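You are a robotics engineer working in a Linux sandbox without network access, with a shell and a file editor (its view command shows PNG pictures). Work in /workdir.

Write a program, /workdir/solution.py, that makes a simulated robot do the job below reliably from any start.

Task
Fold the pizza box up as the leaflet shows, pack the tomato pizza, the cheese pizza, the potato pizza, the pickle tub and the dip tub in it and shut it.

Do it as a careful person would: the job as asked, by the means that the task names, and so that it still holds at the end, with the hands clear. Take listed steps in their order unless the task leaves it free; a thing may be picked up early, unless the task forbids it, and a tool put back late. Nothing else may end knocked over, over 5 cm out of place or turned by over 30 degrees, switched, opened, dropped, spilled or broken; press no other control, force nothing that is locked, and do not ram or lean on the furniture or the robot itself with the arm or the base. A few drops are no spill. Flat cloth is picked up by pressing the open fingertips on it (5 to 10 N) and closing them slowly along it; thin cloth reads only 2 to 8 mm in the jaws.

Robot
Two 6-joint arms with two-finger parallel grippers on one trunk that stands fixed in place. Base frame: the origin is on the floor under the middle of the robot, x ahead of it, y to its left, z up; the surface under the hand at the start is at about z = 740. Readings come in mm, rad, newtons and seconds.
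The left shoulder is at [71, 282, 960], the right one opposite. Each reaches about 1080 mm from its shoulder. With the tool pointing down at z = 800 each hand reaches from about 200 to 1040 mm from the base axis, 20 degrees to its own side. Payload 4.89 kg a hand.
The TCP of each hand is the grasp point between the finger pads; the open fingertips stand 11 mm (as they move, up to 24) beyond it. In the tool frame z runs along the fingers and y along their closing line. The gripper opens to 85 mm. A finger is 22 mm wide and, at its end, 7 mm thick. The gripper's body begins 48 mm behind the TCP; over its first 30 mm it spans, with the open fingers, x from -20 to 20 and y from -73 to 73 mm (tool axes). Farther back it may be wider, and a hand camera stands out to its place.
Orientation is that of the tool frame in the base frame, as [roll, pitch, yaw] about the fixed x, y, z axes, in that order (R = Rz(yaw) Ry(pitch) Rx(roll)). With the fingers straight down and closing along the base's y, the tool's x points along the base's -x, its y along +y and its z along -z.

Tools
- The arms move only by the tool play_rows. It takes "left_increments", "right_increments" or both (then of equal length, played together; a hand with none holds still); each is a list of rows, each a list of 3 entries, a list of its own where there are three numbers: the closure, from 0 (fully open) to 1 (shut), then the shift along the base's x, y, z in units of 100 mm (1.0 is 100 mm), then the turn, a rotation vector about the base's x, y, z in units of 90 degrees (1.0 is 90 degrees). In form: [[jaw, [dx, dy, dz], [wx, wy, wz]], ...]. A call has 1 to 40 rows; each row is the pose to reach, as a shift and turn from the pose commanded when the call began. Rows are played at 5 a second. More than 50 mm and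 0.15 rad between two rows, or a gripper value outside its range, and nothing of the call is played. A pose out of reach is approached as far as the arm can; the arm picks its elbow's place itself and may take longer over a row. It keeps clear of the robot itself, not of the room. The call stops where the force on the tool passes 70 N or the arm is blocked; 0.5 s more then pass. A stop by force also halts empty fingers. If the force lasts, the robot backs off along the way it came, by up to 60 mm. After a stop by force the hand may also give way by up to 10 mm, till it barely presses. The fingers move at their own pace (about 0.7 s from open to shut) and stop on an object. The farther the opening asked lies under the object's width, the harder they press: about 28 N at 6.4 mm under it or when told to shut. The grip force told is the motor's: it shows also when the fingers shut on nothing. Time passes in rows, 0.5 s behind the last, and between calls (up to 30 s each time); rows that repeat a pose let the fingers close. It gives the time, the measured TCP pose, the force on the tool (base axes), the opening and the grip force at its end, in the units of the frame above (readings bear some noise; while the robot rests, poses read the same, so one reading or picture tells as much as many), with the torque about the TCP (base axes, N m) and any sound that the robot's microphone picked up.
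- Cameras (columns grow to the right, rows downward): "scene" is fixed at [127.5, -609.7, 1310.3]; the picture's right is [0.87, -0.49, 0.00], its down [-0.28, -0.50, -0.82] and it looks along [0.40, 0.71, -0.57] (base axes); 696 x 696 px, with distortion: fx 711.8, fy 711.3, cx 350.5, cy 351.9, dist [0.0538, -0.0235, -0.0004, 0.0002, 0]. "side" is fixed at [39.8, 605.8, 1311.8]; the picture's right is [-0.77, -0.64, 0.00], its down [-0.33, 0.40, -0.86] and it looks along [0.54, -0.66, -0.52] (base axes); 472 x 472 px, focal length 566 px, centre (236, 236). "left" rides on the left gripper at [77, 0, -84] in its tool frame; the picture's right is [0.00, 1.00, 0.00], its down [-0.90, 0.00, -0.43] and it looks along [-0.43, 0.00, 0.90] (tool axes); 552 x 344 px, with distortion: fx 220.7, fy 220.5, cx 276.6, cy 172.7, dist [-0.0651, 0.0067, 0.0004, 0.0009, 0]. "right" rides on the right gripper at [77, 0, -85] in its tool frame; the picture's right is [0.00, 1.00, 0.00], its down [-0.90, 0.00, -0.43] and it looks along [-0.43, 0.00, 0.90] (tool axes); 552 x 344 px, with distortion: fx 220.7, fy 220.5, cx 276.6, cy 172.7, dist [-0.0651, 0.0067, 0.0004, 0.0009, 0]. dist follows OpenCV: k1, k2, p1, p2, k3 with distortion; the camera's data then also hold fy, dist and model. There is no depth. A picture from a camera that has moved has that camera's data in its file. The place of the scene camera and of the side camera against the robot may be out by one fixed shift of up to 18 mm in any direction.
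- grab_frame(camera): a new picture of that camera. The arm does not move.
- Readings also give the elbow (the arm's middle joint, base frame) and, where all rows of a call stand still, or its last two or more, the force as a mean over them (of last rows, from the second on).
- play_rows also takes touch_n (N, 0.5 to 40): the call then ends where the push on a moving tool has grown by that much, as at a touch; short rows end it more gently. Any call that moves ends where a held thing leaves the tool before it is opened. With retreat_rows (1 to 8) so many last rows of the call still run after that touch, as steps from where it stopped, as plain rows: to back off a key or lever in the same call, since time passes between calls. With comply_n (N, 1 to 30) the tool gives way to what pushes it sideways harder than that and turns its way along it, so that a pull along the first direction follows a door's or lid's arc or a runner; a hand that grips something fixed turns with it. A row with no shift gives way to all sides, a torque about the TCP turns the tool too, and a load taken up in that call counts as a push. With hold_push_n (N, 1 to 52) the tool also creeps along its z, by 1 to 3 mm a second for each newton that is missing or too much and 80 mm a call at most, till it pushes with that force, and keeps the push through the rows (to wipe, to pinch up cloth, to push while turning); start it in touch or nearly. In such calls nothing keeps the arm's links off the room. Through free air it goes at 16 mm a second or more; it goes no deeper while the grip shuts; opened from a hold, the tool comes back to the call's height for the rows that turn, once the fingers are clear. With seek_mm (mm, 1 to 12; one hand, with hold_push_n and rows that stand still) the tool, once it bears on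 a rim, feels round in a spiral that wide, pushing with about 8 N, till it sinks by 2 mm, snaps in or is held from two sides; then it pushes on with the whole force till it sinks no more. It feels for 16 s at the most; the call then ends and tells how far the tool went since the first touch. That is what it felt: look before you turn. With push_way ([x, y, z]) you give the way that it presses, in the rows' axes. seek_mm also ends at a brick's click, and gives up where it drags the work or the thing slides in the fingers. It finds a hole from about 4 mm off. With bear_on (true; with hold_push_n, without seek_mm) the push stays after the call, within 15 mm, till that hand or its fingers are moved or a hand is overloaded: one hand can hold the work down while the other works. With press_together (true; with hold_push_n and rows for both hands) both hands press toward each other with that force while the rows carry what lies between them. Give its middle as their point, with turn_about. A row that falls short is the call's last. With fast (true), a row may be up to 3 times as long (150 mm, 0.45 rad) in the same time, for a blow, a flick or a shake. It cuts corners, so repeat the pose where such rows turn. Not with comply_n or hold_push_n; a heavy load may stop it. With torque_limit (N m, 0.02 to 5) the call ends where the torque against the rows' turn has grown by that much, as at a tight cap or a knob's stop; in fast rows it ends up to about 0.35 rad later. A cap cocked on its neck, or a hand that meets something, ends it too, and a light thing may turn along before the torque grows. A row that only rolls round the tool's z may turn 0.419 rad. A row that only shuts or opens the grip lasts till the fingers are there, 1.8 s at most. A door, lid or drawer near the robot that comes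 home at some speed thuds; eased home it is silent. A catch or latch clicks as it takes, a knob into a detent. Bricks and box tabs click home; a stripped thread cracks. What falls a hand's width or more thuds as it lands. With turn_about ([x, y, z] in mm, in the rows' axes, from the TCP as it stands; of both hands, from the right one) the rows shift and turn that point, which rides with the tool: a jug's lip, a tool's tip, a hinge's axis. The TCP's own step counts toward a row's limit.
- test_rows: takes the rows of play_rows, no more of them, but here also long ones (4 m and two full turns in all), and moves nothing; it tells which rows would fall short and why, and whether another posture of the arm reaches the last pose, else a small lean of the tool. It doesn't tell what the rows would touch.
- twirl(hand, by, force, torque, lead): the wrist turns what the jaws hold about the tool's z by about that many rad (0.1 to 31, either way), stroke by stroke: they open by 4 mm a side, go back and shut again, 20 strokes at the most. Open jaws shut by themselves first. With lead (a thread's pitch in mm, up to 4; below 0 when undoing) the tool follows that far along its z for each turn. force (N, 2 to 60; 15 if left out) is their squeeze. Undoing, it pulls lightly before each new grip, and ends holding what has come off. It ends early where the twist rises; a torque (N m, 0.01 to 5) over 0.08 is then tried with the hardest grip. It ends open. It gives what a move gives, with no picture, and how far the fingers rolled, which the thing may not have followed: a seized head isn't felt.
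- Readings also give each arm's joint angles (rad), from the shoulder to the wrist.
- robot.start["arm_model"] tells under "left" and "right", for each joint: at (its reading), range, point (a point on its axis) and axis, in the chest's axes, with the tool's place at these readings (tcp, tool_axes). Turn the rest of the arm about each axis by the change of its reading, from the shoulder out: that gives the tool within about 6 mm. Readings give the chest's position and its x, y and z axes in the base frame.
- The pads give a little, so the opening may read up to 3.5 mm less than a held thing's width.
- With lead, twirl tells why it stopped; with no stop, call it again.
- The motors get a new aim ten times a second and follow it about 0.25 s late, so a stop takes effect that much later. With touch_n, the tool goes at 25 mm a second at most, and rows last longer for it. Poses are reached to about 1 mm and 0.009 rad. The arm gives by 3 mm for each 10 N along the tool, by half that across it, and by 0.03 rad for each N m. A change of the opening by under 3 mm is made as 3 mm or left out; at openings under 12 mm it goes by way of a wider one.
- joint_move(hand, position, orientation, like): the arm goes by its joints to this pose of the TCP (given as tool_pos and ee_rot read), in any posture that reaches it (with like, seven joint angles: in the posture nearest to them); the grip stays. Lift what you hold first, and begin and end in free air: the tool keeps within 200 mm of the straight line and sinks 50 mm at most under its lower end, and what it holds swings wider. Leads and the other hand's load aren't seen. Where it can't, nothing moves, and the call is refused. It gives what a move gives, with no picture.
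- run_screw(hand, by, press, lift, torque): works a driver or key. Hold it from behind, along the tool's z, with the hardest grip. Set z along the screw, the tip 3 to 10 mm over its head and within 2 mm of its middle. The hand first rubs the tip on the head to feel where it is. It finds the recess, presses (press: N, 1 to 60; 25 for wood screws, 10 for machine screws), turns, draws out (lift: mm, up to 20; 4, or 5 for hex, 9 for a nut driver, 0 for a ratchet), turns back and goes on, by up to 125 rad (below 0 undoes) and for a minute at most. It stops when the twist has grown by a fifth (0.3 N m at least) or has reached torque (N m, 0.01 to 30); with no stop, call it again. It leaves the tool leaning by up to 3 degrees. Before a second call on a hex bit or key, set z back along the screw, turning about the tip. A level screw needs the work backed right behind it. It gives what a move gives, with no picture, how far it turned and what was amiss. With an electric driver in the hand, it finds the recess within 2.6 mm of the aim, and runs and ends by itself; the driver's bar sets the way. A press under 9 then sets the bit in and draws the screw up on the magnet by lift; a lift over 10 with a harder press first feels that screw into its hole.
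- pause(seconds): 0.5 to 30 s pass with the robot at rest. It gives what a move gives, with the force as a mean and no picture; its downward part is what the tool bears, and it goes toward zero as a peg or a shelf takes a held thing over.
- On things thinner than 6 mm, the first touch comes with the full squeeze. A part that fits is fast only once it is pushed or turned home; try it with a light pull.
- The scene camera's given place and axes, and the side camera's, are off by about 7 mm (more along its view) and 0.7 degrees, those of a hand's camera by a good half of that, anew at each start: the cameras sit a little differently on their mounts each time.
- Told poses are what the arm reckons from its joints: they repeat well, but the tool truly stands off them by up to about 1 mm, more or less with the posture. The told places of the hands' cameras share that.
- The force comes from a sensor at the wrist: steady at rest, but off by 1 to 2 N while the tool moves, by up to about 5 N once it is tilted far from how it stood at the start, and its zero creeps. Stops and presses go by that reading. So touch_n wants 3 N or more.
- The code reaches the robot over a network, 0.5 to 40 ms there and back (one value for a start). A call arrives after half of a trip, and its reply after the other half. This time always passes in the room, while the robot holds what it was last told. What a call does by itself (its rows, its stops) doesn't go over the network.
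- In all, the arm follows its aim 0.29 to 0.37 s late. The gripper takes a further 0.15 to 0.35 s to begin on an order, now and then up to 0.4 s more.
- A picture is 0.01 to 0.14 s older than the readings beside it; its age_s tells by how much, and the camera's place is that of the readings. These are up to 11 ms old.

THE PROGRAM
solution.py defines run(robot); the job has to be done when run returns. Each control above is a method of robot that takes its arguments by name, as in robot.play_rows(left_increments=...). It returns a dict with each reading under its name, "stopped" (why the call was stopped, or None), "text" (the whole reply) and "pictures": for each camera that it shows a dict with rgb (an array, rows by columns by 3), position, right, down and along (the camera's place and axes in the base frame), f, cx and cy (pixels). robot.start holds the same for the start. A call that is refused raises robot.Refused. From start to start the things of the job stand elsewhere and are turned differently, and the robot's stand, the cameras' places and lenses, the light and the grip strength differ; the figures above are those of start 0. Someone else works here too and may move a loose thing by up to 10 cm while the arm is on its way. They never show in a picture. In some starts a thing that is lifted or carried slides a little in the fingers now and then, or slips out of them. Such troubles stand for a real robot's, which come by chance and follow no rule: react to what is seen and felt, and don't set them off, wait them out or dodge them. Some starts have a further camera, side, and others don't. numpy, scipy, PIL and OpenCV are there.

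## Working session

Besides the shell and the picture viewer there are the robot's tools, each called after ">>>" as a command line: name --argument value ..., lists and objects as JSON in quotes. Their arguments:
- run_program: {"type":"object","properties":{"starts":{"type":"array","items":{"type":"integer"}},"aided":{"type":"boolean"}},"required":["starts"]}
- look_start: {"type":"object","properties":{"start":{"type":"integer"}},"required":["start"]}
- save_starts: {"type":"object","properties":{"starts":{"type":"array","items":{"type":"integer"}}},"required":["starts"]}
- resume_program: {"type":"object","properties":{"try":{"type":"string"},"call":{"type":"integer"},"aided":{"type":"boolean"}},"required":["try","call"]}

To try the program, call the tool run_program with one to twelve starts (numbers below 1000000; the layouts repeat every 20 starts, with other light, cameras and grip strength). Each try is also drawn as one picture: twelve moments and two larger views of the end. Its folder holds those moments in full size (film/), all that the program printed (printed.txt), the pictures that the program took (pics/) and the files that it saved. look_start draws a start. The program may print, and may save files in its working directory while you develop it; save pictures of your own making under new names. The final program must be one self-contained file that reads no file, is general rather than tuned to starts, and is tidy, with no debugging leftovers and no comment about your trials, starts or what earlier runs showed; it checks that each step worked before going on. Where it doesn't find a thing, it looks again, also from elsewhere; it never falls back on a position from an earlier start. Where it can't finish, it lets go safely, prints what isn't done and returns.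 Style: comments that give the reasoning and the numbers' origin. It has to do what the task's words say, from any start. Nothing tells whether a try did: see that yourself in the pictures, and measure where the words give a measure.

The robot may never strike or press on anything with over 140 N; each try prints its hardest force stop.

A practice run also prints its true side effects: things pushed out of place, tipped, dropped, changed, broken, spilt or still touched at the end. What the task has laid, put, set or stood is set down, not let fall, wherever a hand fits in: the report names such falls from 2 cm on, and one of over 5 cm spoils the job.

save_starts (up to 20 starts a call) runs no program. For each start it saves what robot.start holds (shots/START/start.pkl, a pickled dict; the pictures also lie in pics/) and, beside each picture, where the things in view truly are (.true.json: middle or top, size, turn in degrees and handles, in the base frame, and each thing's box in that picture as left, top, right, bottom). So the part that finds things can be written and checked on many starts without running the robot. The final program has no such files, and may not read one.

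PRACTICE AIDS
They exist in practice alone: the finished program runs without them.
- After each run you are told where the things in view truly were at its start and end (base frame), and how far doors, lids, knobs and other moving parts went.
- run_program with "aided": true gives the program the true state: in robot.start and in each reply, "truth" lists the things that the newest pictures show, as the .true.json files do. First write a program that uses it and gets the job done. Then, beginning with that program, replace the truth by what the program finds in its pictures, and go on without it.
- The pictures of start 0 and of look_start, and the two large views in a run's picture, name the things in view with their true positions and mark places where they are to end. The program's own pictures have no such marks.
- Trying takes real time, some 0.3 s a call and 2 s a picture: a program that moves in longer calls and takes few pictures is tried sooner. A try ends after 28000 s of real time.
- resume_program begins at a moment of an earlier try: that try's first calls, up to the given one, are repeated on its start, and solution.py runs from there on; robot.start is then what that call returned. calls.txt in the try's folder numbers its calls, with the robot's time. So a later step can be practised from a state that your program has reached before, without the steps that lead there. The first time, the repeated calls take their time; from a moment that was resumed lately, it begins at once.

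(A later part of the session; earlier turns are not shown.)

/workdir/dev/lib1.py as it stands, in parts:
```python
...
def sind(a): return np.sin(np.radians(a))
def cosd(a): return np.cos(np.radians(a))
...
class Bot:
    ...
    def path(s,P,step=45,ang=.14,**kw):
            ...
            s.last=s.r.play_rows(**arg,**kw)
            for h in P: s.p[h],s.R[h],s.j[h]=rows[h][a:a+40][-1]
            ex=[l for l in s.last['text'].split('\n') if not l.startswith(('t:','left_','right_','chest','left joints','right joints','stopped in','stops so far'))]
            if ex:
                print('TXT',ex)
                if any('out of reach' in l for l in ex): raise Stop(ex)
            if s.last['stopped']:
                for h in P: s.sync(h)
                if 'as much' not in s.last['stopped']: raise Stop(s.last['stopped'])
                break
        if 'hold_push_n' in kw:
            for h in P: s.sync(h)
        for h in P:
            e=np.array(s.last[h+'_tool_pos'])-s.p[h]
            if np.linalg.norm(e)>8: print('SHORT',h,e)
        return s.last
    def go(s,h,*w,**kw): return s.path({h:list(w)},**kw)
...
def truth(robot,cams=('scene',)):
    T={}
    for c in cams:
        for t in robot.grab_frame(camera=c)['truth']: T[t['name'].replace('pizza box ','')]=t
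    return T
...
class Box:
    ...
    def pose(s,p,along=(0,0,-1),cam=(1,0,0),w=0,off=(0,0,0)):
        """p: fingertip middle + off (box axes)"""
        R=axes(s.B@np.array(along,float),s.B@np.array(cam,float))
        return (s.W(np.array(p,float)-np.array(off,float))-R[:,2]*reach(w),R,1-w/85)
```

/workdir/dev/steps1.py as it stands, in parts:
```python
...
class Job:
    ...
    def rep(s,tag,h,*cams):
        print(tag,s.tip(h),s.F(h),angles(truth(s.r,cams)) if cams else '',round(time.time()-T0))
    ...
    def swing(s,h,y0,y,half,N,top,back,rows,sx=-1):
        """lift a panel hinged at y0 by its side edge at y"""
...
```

View /workdir/pics/v.png

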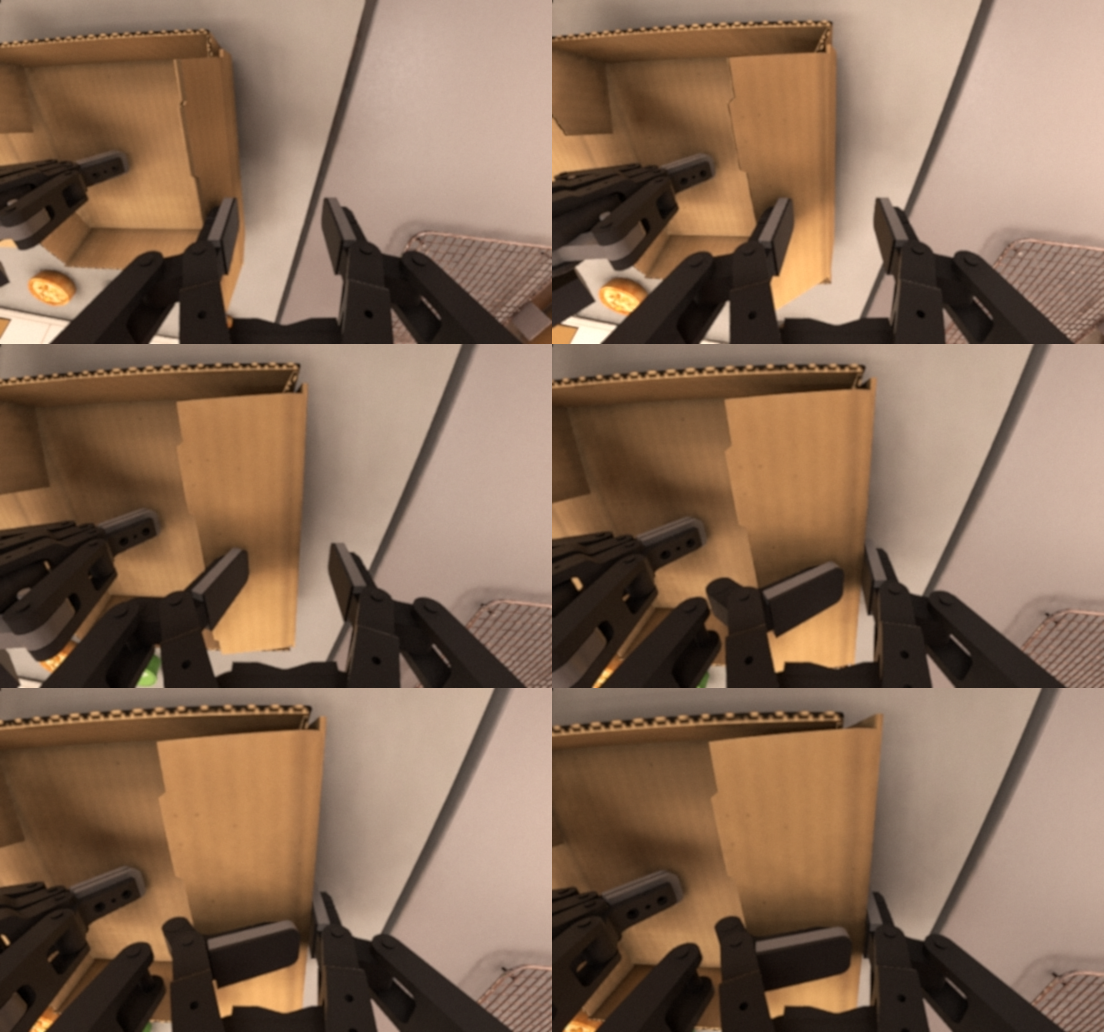

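```bash
cd /workdir
cat > dev/steps2.py <<'E'
def chain(a1,a2,a3,rho):
    """point on the inner wall's outer face, (y,z)"""
    d=lambda A: np.array([-cosd(A),sind(A)]); A=a1+a2+a3
    return np.array([-91.6,1.5])+48.9*d(a1)+6.9*d(a1+a2)+rho*d(A)+1.5*np.array([-sind(A),-cosd(A)])
def knee(k,rho,a1=90):
    a2=min(.8*k,88); return chain(a1,a2,k-a2,rho)
def front1(s,look=True):
    b,bx,h=s.b,s.bx,s.A
    s.swing(h,-91.6,-184,82.5,9,70,40,10)
    at=lambda p: bx.pose((0,p[0],p[1]))
    rise=lambda a: at(chain(a,0,0,47.2)-(13,15))
    p=rise(32)
    b.go(h,bx.pose((-105,-215,60)),(p[0]-bx.B@Y*16,),*[rise(a) for a in range(32,93,6)],step=20)
    def roll(k):
        corner=(13,6) if k<45 else (6.2,0) if k<90 else (-6.2,0)
        return at(knee(k,np.interp(k,[0,44.9,45,89.9,90,120],[39,41,34,42,30,30]),91)-corner)
    b.go(h,*[roll(k) for k in range(8,121,8)],step=8)
    if look: s.rep('roll',h,h)
    s.r.pause(seconds=3)
    b.go(h,*[roll(k) for k in (104,88,72,56)],at((-100,95)),at((-140,105)),at((-170,110)),step=12)
    if look: s.rep('rest',h,h,'side')
def front2(s,look=True):
    b,bx,h=s.b,s.bx,s.A
    def jaws(y,z,w,tilt):
        c=np.array([0,cosd(tilt),sind(tilt)])
        return bx.pose(np.array([0,y,z])+c*w/2,(0,sind(tilt),-cosd(tilt)),w=w)
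    def pinch(k):
        tilt=np.interp(k,[60,120,165],[52,22,0]); p=knee(k,np.interp(k,[60,120,180],[36,32,34]))
        w=(p[0]+93.1)/cosd(tilt); return jaws(-93.1,p[1]-w*sind(tilt),w,tilt)
    b.go(h,jaws(-185,65,85,52),jaws(-135,22,85,52),step=30)
    b.go(h,jaws(-93.1,24,85,52),step=8)
    if look: s.rep('upright',h,h)
    for K in (range(60,91,5),range(95,131,5),range(135,166,5)):
        b.go(h,*[pinch(k) for k in K],step=8)
        if look: s.rep('pinch %d'%K[-1],h,h); print(b.last[h+'_width'],b.last[h+'_grip_force'])
    b.go(h,bx.pose((0,-88.3,14),w=12),bx.pose((0,-88.3,14)),(None,),(None,),step=3)
    s.rep('pinched',h,h); print(b.last[h+'_width'],b.last[h+'_grip_force'])
    b.go(h,bx.pose((0,-88.3,20),w=40),(None,),(None,),bx.pose((0,-88.3,120),w=40))
    s.rep('free',h,h,'side')
E
python3 - <<'E'
s=open('/workdir/dev/lib1.py').read()
s=s.replace("if 'as much' not in s.last['stopped']: raise","print('STOP',s.last['stopped'])\n                if 'as much' not in s.last['stopped'] and 'held thing' not in s.last['stopped']: raise").replace("print('STOP',s.last['stopped'])","'as much' in s.last['stopped'] or print('STOP',s.last['stopped'])")
open('/workdir/dev/lib1.py','w').write(s)
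E
cat dev/lib1.py dev/steps1.py dev/steps2.py > solution.py; cat >> solution.py <<'E'
def run(robot):
    j=Job(robot,truth(robot,('side','left'))); b,bx=j.b,j.bx
    j.n=45; b.go(j.B,*[(None,)]*3,hold_push_n=45,bear_on=True,push_way=[0,0,-1])
    front1(j); front2(j)
E
```

```text
(no output)
```

>>> resume_program --try "016_start6" --call 53 --aided true

```text
start 6: the program ran to its end; ended at 158 s after 33 calls; force stops 0; side effects: pz box is still touched; picture: runs/022_start6/film.png
truly, at the start (base frame, mm): pizza box middle [509.0, 21.0, 741.0], turned -170.0 degrees; tomato pizza middle [765.0, 108.0, 750.0], turned 124.0 degrees; pizza box inside top [510.0, 20.0, 743.0], turned -170.0 degrees; cheese pizza middle [728.0, -128.0, 750.0], turned 83.0 degrees; potato pizza middle [749.0, -263.0, 750.0], turned 123.0 degrees; pickle tub middle [718.0, -27.0, 750.0], turned 129.0 degrees; dip tub middle [611.0, -397.0, 750.0], turned 17.0 degrees; pizza box lid flap middle [566.0, -308.0, 741.0], turned to 0.0 degrees (shut 90.0, open 0.0); pizza box front wall middle [490.0, 136.0, 741.0], turned to -0.0 degrees (shut 90.0, open 0.0); pizza box left front ear middle [599.0, 156.0, 741.0], turned to -0.0 degrees (shut 90.0, open 0.0); small croquette middle [520.0, -515.0, 759.0], turned -90.0 degrees; pizza box wall top middle [485.0, 164.0, 741.0], turned to -0.0 degrees (shut 90.0, open 0.0); pizza box inner wall middle [480.0, 191.0, 741.0], turned to 0.0 degrees (shut 90.0, open 0.0); pizza box left side middle [619.0, 40.0, 741.0], turned to 0.0 degrees (shut 90.0, open 0.0); pizza box lid middle [548.0, -203.0, 741.0], turned to 0.0 degrees (shut 90.0, open 0.0); chicken bite middle [442.0, -510.0, 758.0], turned -90.0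 degrees
truly, at the end (base frame, mm): pizza box middle [509.0, 22.0, 741.0], turned -170.0 degrees; tomato pizza middle [765.0, 108.0, 750.0], turned 124.0 degrees; pizza box inside top [509.0, 20.0, 743.0], turned -170.0 degrees; cheese pizza middle [728.0, -128.0, 750.0], turned 83.0 degrees; potato pizza middle [749.0, -263.0, 750.0], turned 123.0 degrees; pickle tub middle [718.0, -27.0, 750.0], turned 129.0 degrees; dip tub middle [611.0, -397.0, 750.0], turned 17.0 degrees; pizza box inner wall middle [489.0, 130.0, 812.0], turned to 27.2 degrees (shut 90.0, open 0.0); pizza box wall top middle [488.0, 138.0, 786.0], turned to 26.8 degrees (shut 90.0, open 0.0); pizza box left back ear middle [589.0, -55.0, 771.0], turned to 87.7 degrees (shut 90.0, open 0.0); pizza box back wall middle [530.0, -93.0, 742.0], turned to 0.4 degrees (shut 90.0, open 0.0); pizza box right back ear middle [461.0, -78.0, 771.0], turned to 87.6 degrees (shut 90.0, open 0.0); pizza box left side middle [600.0, 38.0, 765.0], turned to 76.8 degrees (shut 90.0, open 0.0); pizza box front wall middle [490.0, 125.0, 762.0], turned to 56.9 degrees (shut 90.0, open 0.0); pizza box right side middle [418.0, 5.0, 765.0], turned to 77.3 degrees (shut 90.0, open 0.0); pizza box right front ear middle [430.0, 99.0, 772.0], turned to 86.7 degrees (shut 90.0, open 0.0)
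truly, parts that move: pizza box lid flap turns from 90 (shut) to 0 (open) degrees: 0 at the start, 0 to 0 on the way, 0 at the end; pizza box front wall turns from 90 (shut) to 0 (open) degrees: -0 at the start, -0 to 102 on the way, 56.9 at the end; pizza box left front ear turns from 90 (shut) to 0 (open) degrees: -0 at the start, -0 to 147 on the way, 89.2 at the end; pizza box wall top turns from 90 (shut) to 0 (open) degrees: -0 at the start, -0 to 61.9 on the way, 26.8 at the end; pizza box inner wall turns from 90 (shut) to 0 (open) degrees: 0 at the start, 0 to 57.2 on the way, 27.2 at the end; pizza box left side turns from 90 (shut) to 0 (open) degrees: 0 at the start, 0 to 76.8 on the way, 76.8 at the end; pizza box lid turns from 90 (shut) to 0 (open) degrees: 0 at the start, 0 to 0 on the way, 0 at the end; pizza box left back ear turns from 90 (shut) to 0 (open) degrees: 87.7 at the start, 87.7 to 87.7 on the way, 87.7 at the end
  load -0.5 -0.1 n 7.6 fz 2.6 r -0.7 up 0.1
  load -0.5 -0.1 n 8.6 fz 2.7 r -0.9 up 0.1
  swung 8.1 [-8.1 -1.9 -0.8]
swung [ -91.8 -123.7   85.7] [-8.6 -1.9 -0.2] fwall=67 iwall=4 lbear=88 lfear=89 lside=75 rbear=88 rside=76 wtop=6 box [508.0, 22.0, 741.0]-170.0 46
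SHORT left [ 0.3 -1.2 21. ]
roll [ -0.1 -49.6  57.3] [10.5 -7.1 53.7] fwall=102 iwall=20 lbear=88 lfear=142 lside=74 rbear=88 rfear=144 wtop=50 box [508.0, 22.0, 741.0]-170.0 75
rest [   0.2 -169.7  109. ] [-0.7  0.6  0.7] fwall=57 iwall=8 lbear=88 lfear=89 lside=73 rbear=88 rside=74 wtop=29 box [508.0, 22.0, 741.0]-170.0 96
upright [ -0.3 -67.7  57.2] [ 1.2 -4.7  2. ] fwall=86 iwall=8 lbear=88 lfear=90 lside=73 rbear=88 rfear=90 wtop=28 box [509.0, 22.0, 741.0]-170.0 110
pinch 90 [ -0.4 -77.   40.3] [  0.6 -12.8   4.7] fwall=69 iwall=20 lbear=88 lfear=89 lside=73 rbear=88 rfear=87 wtop=62 box [509.0, 22.0, 741.0]-170.0 117
60.8 22.0
pinch 130 [ -0.5 -76.5  30.5] [-0.6 -1.2  7.9] fwall=71 iwall=57 lbear=88 lfear=94 lside=76 rbear=88 rfear=92 wtop=40 box [509.0, 22.0, 741.0]-170.0 126
51.9 21.7
pinch 165 [ -0.5 -83.6  23.6] [-0.5 -2.9  7.5] fwall=78 iwall=51 lbear=88 lfear=89 lside=77 rbear=88 rfear=87 wtop=29 box [509.0, 22.0, 741.0]-170.0 134
46.8 13.2
pinched [ -0.6 -88.5  21.4] [ 0.1 -3.9 14.4] fwall=72 iwall=53 lbear=88 lfear=89 lside=77 rbear=88 rfear=87 wtop=35 box [509.0, 22.0, 741.0]-170.0 153
46.8 13.1
STOP stopped in row 6 (left hand): the held thing left the tool; the commanded pose is now the measured one
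free [ -0.4 -88.   95.3] [-0.6  0.1  0.4] fwall=57 iwall=27 lbear=88 lside=77 rbear=88 rfear=87 rside=77 wtop=27 box [509.0, 22.0, 741.0]-170.0 160
```

```bash
cd /workdir; ls; ls dev runs; cat dev/lib1.py
```

```text
dev
pics
runs
shots
solution.py
start0
dev:
lib0.py
lib1.py
steps1.py
steps2.py
vis.py

runs:
002_start0
003_start4
004_start4
005_start4
006_start4
007_start4
008_start4
009_start3
010_start3
011_start4
012_start1
012_start16
012_start6
013_start1
013_start16
013_start4
013_start6
014_start1
014_start16
014_start6
015_start1
015_start18
015_start4
015_start6
016_start1
016_start4
016_start6
017_start6
018_start6
019_start6
020_start6
021_start6
022_start6
import numpy as np, cv2, json, time
from scipy.spatial.transform import Rotation as Rot
np.set_printoptions(precision=1,suppress=True,linewidth=200)
X,Y,Z=np.eye(3)
H=('left','right')
def unit(v): v=np.array(v,float); return v/np.linalg.norm(v)
def rot(axis,deg): return Rot.from_rotvec(unit(axis)*np.radians(deg)).as_matrix()
def sind(a): return np.sin(np.radians(a))
def cosd(a): return np.cos(np.radians(a))
def axes(along,cam):
    z=unit(along); x=unit(np.array(cam,float)-z*np.dot(cam,z)); return np.c_[x,np.cross(z,x),z]
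def reach(w): return float(np.interp(w,[0,20,42.5,65,85],[23.9,23.9,22.3,17.8,10.7]))
class Stop(Exception): pass
class Bot:
    def __init__(s,robot):
        s.r=robot; s.last=robot.start; s.p={}; s.R={}; s.j={}
        for h in H:
            s.sync(h); w=robot.start[h+'_width']; s.j[h]=0. if w>84 else 1. if w<2 else 1-w/85
    def sync(s,h):
        s.p[h]=np.array(s.last[h+'_tool_pos'],float); s.R[h]=Rot.from_euler('xyz',s.last[h+'_ee_rot']).as_matrix()
    def path(s,P,step=45,ang=.14,**kw):
        n=max(len(v) for v in P.values()); rows={h:[] for h in P}; cur={h:(s.p[h],s.R[h],s.j[h]) for h in P}
        for i in range(n):
            nx={}
            for h,v in P.items():
                w=v[min(i,len(v)-1)]; w=tuple(w)+(None,)*(3-len(w))
                nx[h]=tuple(c if a is None else a for a,c in zip(w,cur[h]))
            d={h:(np.array(nx[h][0])-cur[h][0],Rot.from_matrix(nx[h][1]@cur[h][1].T).as_rotvec()) for h in P}
            m=max(1,int(np.ceil(max(max(np.linalg.norm(a)/step,np.linalg.norm(b)/ang) for a,b in d.values()))))
            for k in range(1,m+1):
                for h in P: rows[h].append((cur[h][0]+d[h][0]*k/m,Rot.from_rotvec(d[h][1]*k/m).as_matrix()@cur[h][1],cur[h][2]+(nx[h][2]-cur[h][2])*k/m))
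            cur=nx
        N=len(next(iter(rows.values())))
        for a in range(0,N,40):
            arg={h+'_increments':[[float(np.clip(j,0,1)),list((p-s.p[h])/100),list(Rot.from_matrix(R@s.R[h].T).as_rotvec()/(np.pi/2))] for p,R,j in rows[h][a:a+40]] for h in P}
            s.last=s.r.play_rows(**arg,**kw)
            for h in P: s.p[h],s.R[h],s.j[h]=rows[h][a:a+40][-1]
            ex=[l for l in s.last['text'].split('\n') if not l.startswith(('t:','left_','right_','chest','left joints','right joints','stopped in','stops so far'))]
            if ex:
                print('TXT',ex)
                if any('out of reach' in l for l in ex): raise Stop(ex)
            if s.last['stopped']:
                for h in P: s.sync(h)
                'as much' in s.last['stopped'] or print('STOP',s.last['stopped'])
                if 'as much' not in s.last['stopped'] and 'held thing' not in s.last['stopped']: raise Stop(s.last['stopped'])
                break
        if 'hold_push_n' in kw:
            for h in P: s.sync(h)
        for h in P:
            e=np.array(s.last[h+'_tool_pos'])-s.p[h]
            if np.linalg.norm(e)>8: print('SHORT',h,e)
        return s.last
    def go(s,h,*w,**kw): return s.path({h:list(w)},**kw)
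    def F(s,h): return np.array(s.last[h+'_ft_force'])
    def pos(s,h): return np.array(s.last[h+'_tool_pos'])
def truth(robot,cams=('scene',)):
    T={}
    for c in cams:
        for t in robot.grab_frame(camera=c)['truth']: T[t['name'].replace('pizza box ','')]=t
    return T
def angles(T): return " ".join("".join(w[0] for w in n.split()[:-1])+n.split()[-1][:4]+"=%.0f"%t["now"] for n,t in sorted(T.items()) if "now" in t and abs(t["now"])>0.9)+" box "+str(T.get("pizza box",{}).get("centre"))+str(T.get("pizza box",{}).get("yaw"))
class Box:
    """x toward the robot, y toward the lid, z up from the table."""
    def __init__(s,c,yaw):
        s.c=np.array([c[0],c[1],740.]); s.B=rot(Z,yaw)
        s.front,s.lid='left','right'
        if s.B[1,1]>0: s.B[:,0]*=-1; s.front,s.lid='right','left'
    def W(s,*p): return s.c+s.B@np.array(p,float).ravel()
    def L(s,p): return s.B.T@(np.array(p)-s.c)
    def pose(s,p,along=(0,0,-1),cam=(1,0,0),w=0,off=(0,0,0)):
        """p: fingertip middle + off (box axes)"""
        R=axes(s.B@np.array(along,float),s.B@np.array(cam,float))
        return (s.W(np.array(p,float)-np.array(off,float))-R[:,2]*reach(w),R,1-w/85)
```

```bash
cd /workdir; cat dev/steps1.py; cat dev/steps2.py; cat dev/vis.py; tail -40 solution.py
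```

```text
T0=time.time()
class Job:
    def __init__(s,robot,T):
        s.r=robot; s.b=Bot(robot); s.bx=Box(T['pizza box']['centre'],T['pizza box']['yaw']); s.A,s.B=s.bx.front,s.bx.lid
    def rep(s,tag,h,*cams):
        print(tag,s.tip(h),s.F(h),angles(truth(s.r,cams)) if cams else '',round(time.time()-T0))
    def tip(s,h):
        R=Rot.from_euler('xyz',s.b.last[h+'_ee_rot']).as_matrix()
        return s.bx.L(s.b.pos(h)+R[:,2]*reach(s.b.last[h+'_width']))
    def F(s,h): return s.bx.B.T@s.b.F(h)
    def hold(s,h,t,y=20,also=None,n=45):
        al=(0,-t*sind(30),-cosd(30)); P={h:[s.bx.pose((0,t*y,80),al),s.bx.pose((0,t*y,7),al)]}
        if also: P.update(also)
        s.b.path(P); s.F0=s.F(h); s.n=n
        s.b.go(h,*[(None,)]*6,hold_push_n=n,bear_on=True,push_way=[0,0,-1])
    def brace(s,h,f):
        for i in range(2):
            d=(np.array(f)+s.F(h)-s.F0)*[1,1,0]
            if np.linalg.norm(d)<3: break
            s.b.go(h,(s.b.p[h]+s.bx.B@d*.35,),(None,),step=3,hold_push_n=s.n,bear_on=True,push_way=[0,0,-1])
            print('  brace',s.F(h)-s.F0)
    def release(s,h):
        s.b.go(h,(s.b.p[h]+Z*35,)); s.b.sync(h)
    def bite(s,h,edge,out,N,cam=(1,0,0)):
        """returns P(shift): pose pressing on the edge, edge offset"""
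        b,bx=s.b,s.bx; out=np.array(out,float); edge=np.array(edge,float)
        P=lambda r,z: bx.pose(edge+out*(r+11)+Z*z,cam=cam)
        rz=lambda: ((s.tip(h)-edge)@out-11,s.tip(h)[2])
        b.go(h,P(8,30),P(8,4),step=25)
        b.go(h,P(8,-5),step=1.5,touch_n=4); z0=rz()[1]
        b.go(h,P(8,z0+.8),P(5,z0+.8)); F0=s.F(h)
        b.go(h,P(-8,z0+.8),step=1.2,touch_n=4); e=rz()[0]
        away=(bx.B@out)[0]
        r,z=e-.4*N,z0-.3-.08*N*away
        b.go(h,P(e+1,z0),P(r,z),P(r,z))
        for i in range(3):
            F=s.F(h)-F0; n=F@out; up=rz()[1]-z0
            print('  load',round(e,1),round(z0,1),'n',round(n,1),'fz',round(F[2],1),'r',round(rz()[0],1),'up',round(up,1))
            dz=-up-.4 if up>.25 and F[2]<1.5 else (F[2]-2)/3 if F[2]>3 and z0>-3 else 0
            dr=(n-N)*.3 if abs(n-N)>.14*N else 0
            if not dz and not dr or i==2: break
            r+=np.clip(dr,-2,2); z+=dz; b.go(h,P(r,z),P(r,z))
        return e,r,z0,F0
    def lift(s,h,hinge,out,L,N=20,top=56,rows=5,cam=(1,0,0),tries=3):
        b,bx=s.b,s.bx; out=np.array(out,float); hinge=np.array(hinge,float)
        P=lambda r,z: bx.pose(hinge+out*(r+11)+Z*z,cam=cam)
        for k in range(tries):
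            e,r,z0,F0=s.bite(h,hinge+out*L,out,N,cam)
            b.go(h,*[P(e+(r-e+L)*cosd(a),z0+(r-e+L)*sind(a)) for a in np.linspace(0,top,rows+1)[1:]])
            n=(s.F(h)-F0)@out; print('  lifted',round(n,1),s.F(h)-F0)
            if n>3: return e
            b.go(h,P(L+10,60))
        raise Stop('lift')
    def swing(s,h,y0,y,half,N,top,back,rows,sx=-1):
        """lift a panel hinged at y0 by its side edge at y"""
        b,bx=s.b,s.bx
        for k in range(3):
            e,r,z0,F0=s.bite(h,(sx*half,y,0),(sx,0,0),N)
            P=lambda a,r=r: bx.pose((sx*(half+11+r),y0+(y-y0)*cosd(a),z0+abs(y-y0)*sind(a)))
            b.go(h,*[P(a) for a in np.linspace(0,top,rows+1)[1:]])
            n=(s.F(h)-F0)[0]*sx; print('  swung',round(n,1),s.F(h)-F0); s.rep('swung',h,h)
            if n>.4*N:
                b.go(h,*[P(a) for a in np.linspace(top,back,4)[1:]],P(back,12)); return e
            b.go(h,P(top,12))
        raise Stop('swing')
    def side(s,sx,hold):
        b,bx,h=s.b,s.bx,s.B; L=49.6
        s.brace(s.A,(sx*10,0,0))
        de=s.lift(h,(sx*86.4,-10,0),(sx,0,0),L,N=20,rows=5)
        s.brace(s.A,(sx*3,0,0))
        def arc(a,y=45,d=10):
            lean=np.interp(a,[25,75],[25,0]); u=np.array([sx*sind(lean),0,cosd(lean)]); n=np.array([-sx*cosd(lean),0,sind(lean)])
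            r=L if a+lean<90 else L-d
            C=np.array([sx*(86.4+de+r*cosd(a)+1.5*sind(a)),y,1.5+r*sind(a)-1.5*cosd(a)])
            return bx.pose(C-(d*u if a+lean<90 else 0)-11*n,-u)
        p=arc(26)
        b.go(h,bx.pose((sx*140,-10,42)),bx.pose((sx*158,10,35)),(p[0]+bx.B@X*sx*14,p[1]),*[arc(a) for a in list(range(26,136,8))+[140]],step=20); s.rep('over',h,'side')
        s.r.pause(seconds=hold)
        b.go(h,*[arc(a) for a in range(130,59,-14)],bx.pose((sx*140,90,90)),step=30); s.rep('rest',h,'side')
    def ear(s,h,sx,t,top=170,hold=1):
        b,bx=s.b,s.bx
        def at(a,z=13,r=38):
            d=np.array([-sx*sind(a),t*cosd(a),0]); n=np.array([sx*cosd(a),t*sind(a),0])
            return bx.pose(np.array([sx*86.4,t*88.3,z])+r*d+n*(1.5+11*abs(n[0])+13*abs(n[1])))
        b.go(h,at(-30,80),at(-30,20),*[at(a) for a in list(range(-15,top,15))+[top]],*[(None,)]*int(hold*5),step=25); s.rep('ear',h,h)
        b.go(h,at(145),at(120),at(110,40),at(110,90),step=25); s.rep('ear rest',h,h)
def chain(a1,a2,a3,rho):
    """point on the inner wall's outer face, (y,z)"""
    d=lambda A: np.array([-cosd(A),sind(A)]); A=a1+a2+a3
    return np.array([-91.6,1.5])+48.9*d(a1)+6.9*d(a1+a2)+rho*d(A)+1.5*np.array([-sind(A),-cosd(A)])
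def knee(k,rho,a1=90):
    a2=min(.8*k,88); return chain(a1,a2,k-a2,rho)
def front1(s,look=True):
    b,bx,h=s.b,s.bx,s.A
    s.swing(h,-91.6,-184,82.5,9,70,40,10)
    at=lambda p: bx.pose((0,p[0],p[1]))
    rise=lambda a: at(chain(a,0,0,47.2)-(13,15))
    p=rise(32)
    b.go(h,bx.pose((-105,-215,60)),(p[0]-bx.B@Y*16,),*[rise(a) for a in range(32,93,6)],step=20)
    def roll(k):
        corner=(13,6) if k<45 else (6.2,0) if k<90 else (-6.2,0)
        return at(knee(k,np.interp(k,[0,44.9,45,89.9,90,120],[39,41,34,42,30,30]),91)-corner)
    b.go(h,*[roll(k) for k in range(8,121,8)],step=8)
    if look: s.rep('roll',h,h)
    s.r.pause(seconds=3)
    b.go(h,*[roll(k) for k in (104,88,72,56)],at((-100,95)),at((-140,105)),at((-170,110)),step=12)
    if look: s.rep('rest',h,h,'side')
def front2(s,look=True):
    b,bx,h=s.b,s.bx,s.A
    def jaws(y,z,w,tilt):
        c=np.array([0,cosd(tilt),sind(tilt)])
        return bx.pose(np.array([0,y,z])+c*w/2,(0,sind(tilt),-cosd(tilt)),w=w)
    def pinch(k):
        tilt=np.interp(k,[60,120,165],[52,22,0]); p=knee(k,np.interp(k,[60,120,180],[36,32,34]))
        w=(p[0]+93.1)/cosd(tilt); return jaws(-93.1,p[1]-w*sind(tilt),w,tilt)
    b.go(h,jaws(-185,65,85,52),jaws(-135,22,85,52),step=30)
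    b.go(h,jaws(-93.1,24,85,52),step=8)
    if look: s.rep('upright',h,h)
    for K in (range(60,91,5),range(95,131,5),range(135,166,5)):
        b.go(h,*[pinch(k) for k in K],step=8)
        if look: s.rep('pinch %d'%K[-1],h,h); print(b.last[h+'_width'],b.last[h+'_grip_force'])
    b.go(h,bx.pose((0,-88.3,14),w=12),bx.pose((0,-88.3,14)),(None,),(None,),step=3)
    s.rep('pinched',h,h); print(b.last[h+'_width'],b.last[h+'_grip_force'])
    b.go(h,bx.pose((0,-88.3,20),w=40),(None,),(None,),bx.pose((0,-88.3,120),w=40))
    s.rep('free',h,h,'side')
import numpy as np, cv2, pickle, json, glob
def project(pic,P):
    P=np.asarray(P,float)-np.asarray(pic['position'])
    z=P@np.asarray(pic['along']); x=P@np.asarray(pic['right'])/z; y=P@np.asarray(pic['down'])/z
    if 'dist' in pic:
        k1,k2,p1,p2,k3=pic['dist']; r=x*x+y*y; g=1+r*(k1+r*(k2+r*k3))
        x,y=x*g+2*p1*x*y+p2*(r+2*x*x),y*g+p1*(r+2*y*y)+2*p2*x*y
    u=np.stack([pic['cx']+pic['f']*x,pic['cy']+pic.get('fy',pic['f'])*y],-1)
    u[z<=1]=-1e4
    return u
def ortho(pic,x0=230,x1=930,y0=-500,y1=550,res=2.5,z=742):
    xs=np.arange(x1,x0,-res); ys=np.arange(y1,y0,-res)
    G=np.stack(np.broadcast_arrays(xs[:,None],ys[None,:],float(z)),-1)
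    u=project(pic,G).astype(np.float32)
    return cv2.remap(pic['rgb'],u[...,0],u[...,1],cv2.INTER_LINEAR)
def load(f):
    p=json.load(open(f[:-4]+'.json')); p['rgb']=cv2.imread(f)[...,::-1].copy(); return p
def start(s): return pickle.load(open(f'/workdir/shots/{s}/start.pkl','rb'))
def save(f,im): cv2.imwrite(f,np.ascontiguousarray(im[...,::-1]))
def tile(ims,n):
    h=max(i.shape[0] for i in ims); w=max(i.shape[1] for i in ims)
    W=np.zeros((h*((len(ims)+n-1)//n),w*n,3),np.uint8)
    for k,i in enumerate(ims): W[k//n*h:k//n*h+i.shape[0],k%n*w:k%n*w+i.shape[1]]=i
    return W
def sheet(files,n,out='/workdir/pics/v.png',scale=1,crop=None):
    ims=[cv2.imread(f)[...,::-1] for f in files]
    if crop: ims=[i[crop[1]:crop[3],crop[0]:crop[2]] for i in ims]
    save(out,tile([cv2.resize(i,None,fx=scale,fy=scale,interpolation=cv2.INTER_CUBIC if scale>1 else cv2.INTER_AREA) for i in ims],n))
    return np.array([-91.6,1.5])+48.9*d(a1)+6.9*d(a1+a2)+rho*d(A)+1.5*np.array([-sind(A),-cosd(A)])
def knee(k,rho,a1=90):
    a2=min(.8*k,88); return chain(a1,a2,k-a2,rho)
def front1(s,look=True):
    b,bx,h=s.b,s.bx,s.A
    s.swing(h,-91.6,-184,82.5,9,70,40,10)
    at=lambda p: bx.pose((0,p[0],p[1]))
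    rise=lambda a: at(chain(a,0,0,47.2)-(13,15))
    p=rise(32)
    b.go(h,bx.pose((-105,-215,60)),(p[0]-bx.B@Y*16,),*[rise(a) for a in range(32,93,6)],step=20)
    def roll(k):
        corner=(13,6) if k<45 else (6.2,0) if k<90 else (-6.2,0)
        return at(knee(k,np.interp(k,[0,44.9,45,89.9,90,120],[39,41,34,42,30,30]),91)-corner)
    b.go(h,*[roll(k) for k in range(8,121,8)],step=8)
    if look: s.rep('roll',h,h)
    s.r.pause(seconds=3)
    b.go(h,*[roll(k) for k in (104,88,72,56)],at((-100,95)),at((-140,105)),at((-170,110)),step=12)
    if look: s.rep('rest',h,h,'side')
def front2(s,look=True):
    b,bx,h=s.b,s.bx,s.A
    def jaws(y,z,w,tilt):
        c=np.array([0,cosd(tilt),sind(tilt)])
        return bx.pose(np.array([0,y,z])+c*w/2,(0,sind(tilt),-cosd(tilt)),w=w)
    def pinch(k):
        tilt=np.interp(k,[60,120,165],[52,22,0]); p=knee(k,np.interp(k,[60,120,180],[36,32,34]))
        w=(p[0]+93.1)/cosd(tilt); return jaws(-93.1,p[1]-w*sind(tilt),w,tilt)
    b.go(h,jaws(-185,65,85,52),jaws(-135,22,85,52),step=30)
    b.go(h,jaws(-93.1,24,85,52),step=8)
    if look: s.rep('upright',h,h)
    for K in (range(60,91,5),range(95,131,5),range(135,166,5)):
        b.go(h,*[pinch(k) for k in K],step=8)
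        if look: s.rep('pinch %d'%K[-1],h,h); print(b.last[h+'_width'],b.last[h+'_grip_force'])
    b.go(h,bx.pose((0,-88.3,14),w=12),bx.pose((0,-88.3,14)),(None,),(None,),step=3)
    s.rep('pinched',h,h); print(b.last[h+'_width'],b.last[h+'_grip_force'])
    b.go(h,bx.pose((0,-88.3,20),w=40),(None,),(None,),bx.pose((0,-88.3,120),w=40))
    s.rep('free',h,h,'side')
def run(robot):
    j=Job(robot,truth(robot,('side','left'))); b,bx=j.b,j.bx
    j.n=45; b.go(j.B,*[(None,)]*3,hold_push_n=45,bear_on=True,push_way=[0,0,-1])
    front1(j); front2(j)
```

```bash
cd /workdir; cat runs/022_start6/printed.txt; ls runs/022_start6/pics; cat runs/022_start6/calls.txt | tail -40
```

```text
  load -0.5 -0.1 n 7.6 fz 2.6 r -0.7 up 0.1
  load -0.5 -0.1 n 8.6 fz 2.7 r -0.9 up 0.1
  swung 8.1 [-8.1 -1.9 -0.8]
swung [ -91.8 -123.7   85.7] [-8.6 -1.9 -0.2] fwall=67 iwall=4 lbear=88 lfear=89 lside=75 rbear=88 rside=76 wtop=6 box [508.0, 22.0, 741.0]-170.0 46
SHORT left [ 0.3 -1.2 21. ]
roll [ -0.1 -49.6  57.3] [10.5 -7.1 53.7] fwall=102 iwall=20 lbear=88 lfear=142 lside=74 rbear=88 rfear=144 wtop=50 box [508.0, 22.0, 741.0]-170.0 75
rest [   0.2 -169.7  109. ] [-0.7  0.6  0.7] fwall=57 iwall=8 lbear=88 lfear=89 lside=73 rbear=88 rside=74 wtop=29 box [508.0, 22.0, 741.0]-170.0 96
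upright [ -0.3 -67.7  57.2] [ 1.2 -4.7  2. ] fwall=86 iwall=8 lbear=88 lfear=90 lside=73 rbear=88 rfear=90 wtop=28 box [509.0, 22.0, 741.0]-170.0 110
pinch 90 [ -0.4 -77.   40.3] [  0.6 -12.8   4.7] fwall=69 iwall=20 lbear=88 lfear=89 lside=73 rbear=88 rfear=87 wtop=62 box [509.0, 22.0, 741.0]-170.0 117
60.8 22.0
pinch 130 [ -0.5 -76.5  30.5] [-0.6 -1.2  7.9] fwall=71 iwall=57 lbear=88 lfear=94 lside=76 rbear=88 rfear=92 wtop=40 box [509.0, 22.0, 741.0]-170.0 126
51.9 21.7
pinch 165 [ -0.5 -83.6  23.6] [-0.5 -2.9  7.5] fwall=78 iwall=51 lbear=88 lfear=89 lside=77 rbear=88 rfear=87 wtop=29 box [509.0, 22.0, 741.0]-170.0 134
46.8 13.2
pinched [ -0.6 -88.5  21.4] [ 0.1 -3.9 14.4] fwall=72 iwall=53 lbear=88 lfear=89 lside=77 rbear=88 rfear=87 wtop=35 box [509.0, 22.0, 741.0]-170.0 153
46.8 13.1
STOP stopped in row 6 (left hand): the held thing left the tool; the commanded pose is now the measured one
free [ -0.4 -88.   95.3] [-0.6  0.1  0.4] fwall=57 iwall=27 lbear=88 lside=77 rbear=88 rfear=87 rside=77 wtop=27 box [509.0, 22.0, 741.0]-170.0 160
070_side.json
070_side.png
071_left.json
071_left.png
082_left.json
082_left.png
087_left.json
087_left.png
091_left.json
091_left.png
092_side.json
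092_side.png
095_left.json
095_left.png
097_left.json
097_left.png
100_left.json
100_left.png
102_left.json
102_left.png
105_left.json
105_left.png
107_left.json
107_left.png
108_side.json
108_side.png
47 96.5 s play_rows
48 96.5 s grab_frame
49 103.0 s play_rows
50 103.0 s grab_frame
51 104.9 s play_rows
52 104.9 s grab_frame
53 106.4 s play_rows
54 106.4 s grab_frame
55 106.4 s grab_frame
56 107.7 s play_rows
57 110.3 s play_rows
58 111.9 s play_rows
59 113.0 s play_rows
60 115.1 s play_rows
61 116.4 s play_rows
62 117.5 s play_rows
63 120.1 s play_rows
64 120.1 s grab_frame
65 121.6 s play_rows
66 126.3 s play_rows
67 129.9 s play_rows
68 129.9 s grab_frame
69 133.5 s pause
70 137.5 s play_rows
71 137.5 s grab_frame
72 137.5 s grab_frame
73 140.2 s play_rows
74 142.1 s play_rows
75 142.1 s grab_frame
76 144.3 s play_rows
77 144.3 s grab_frame
78 146.6 s play_rows
79 146.6 s grab_frame
80 149.4 s play_rows
81 149.4 s grab_frame
82 156.1 s play_rows
83 156.1 s grab_frame
84 158.0 s play_rows
85 158.0 s grab_frame
86 158.0 s grab_frame
```

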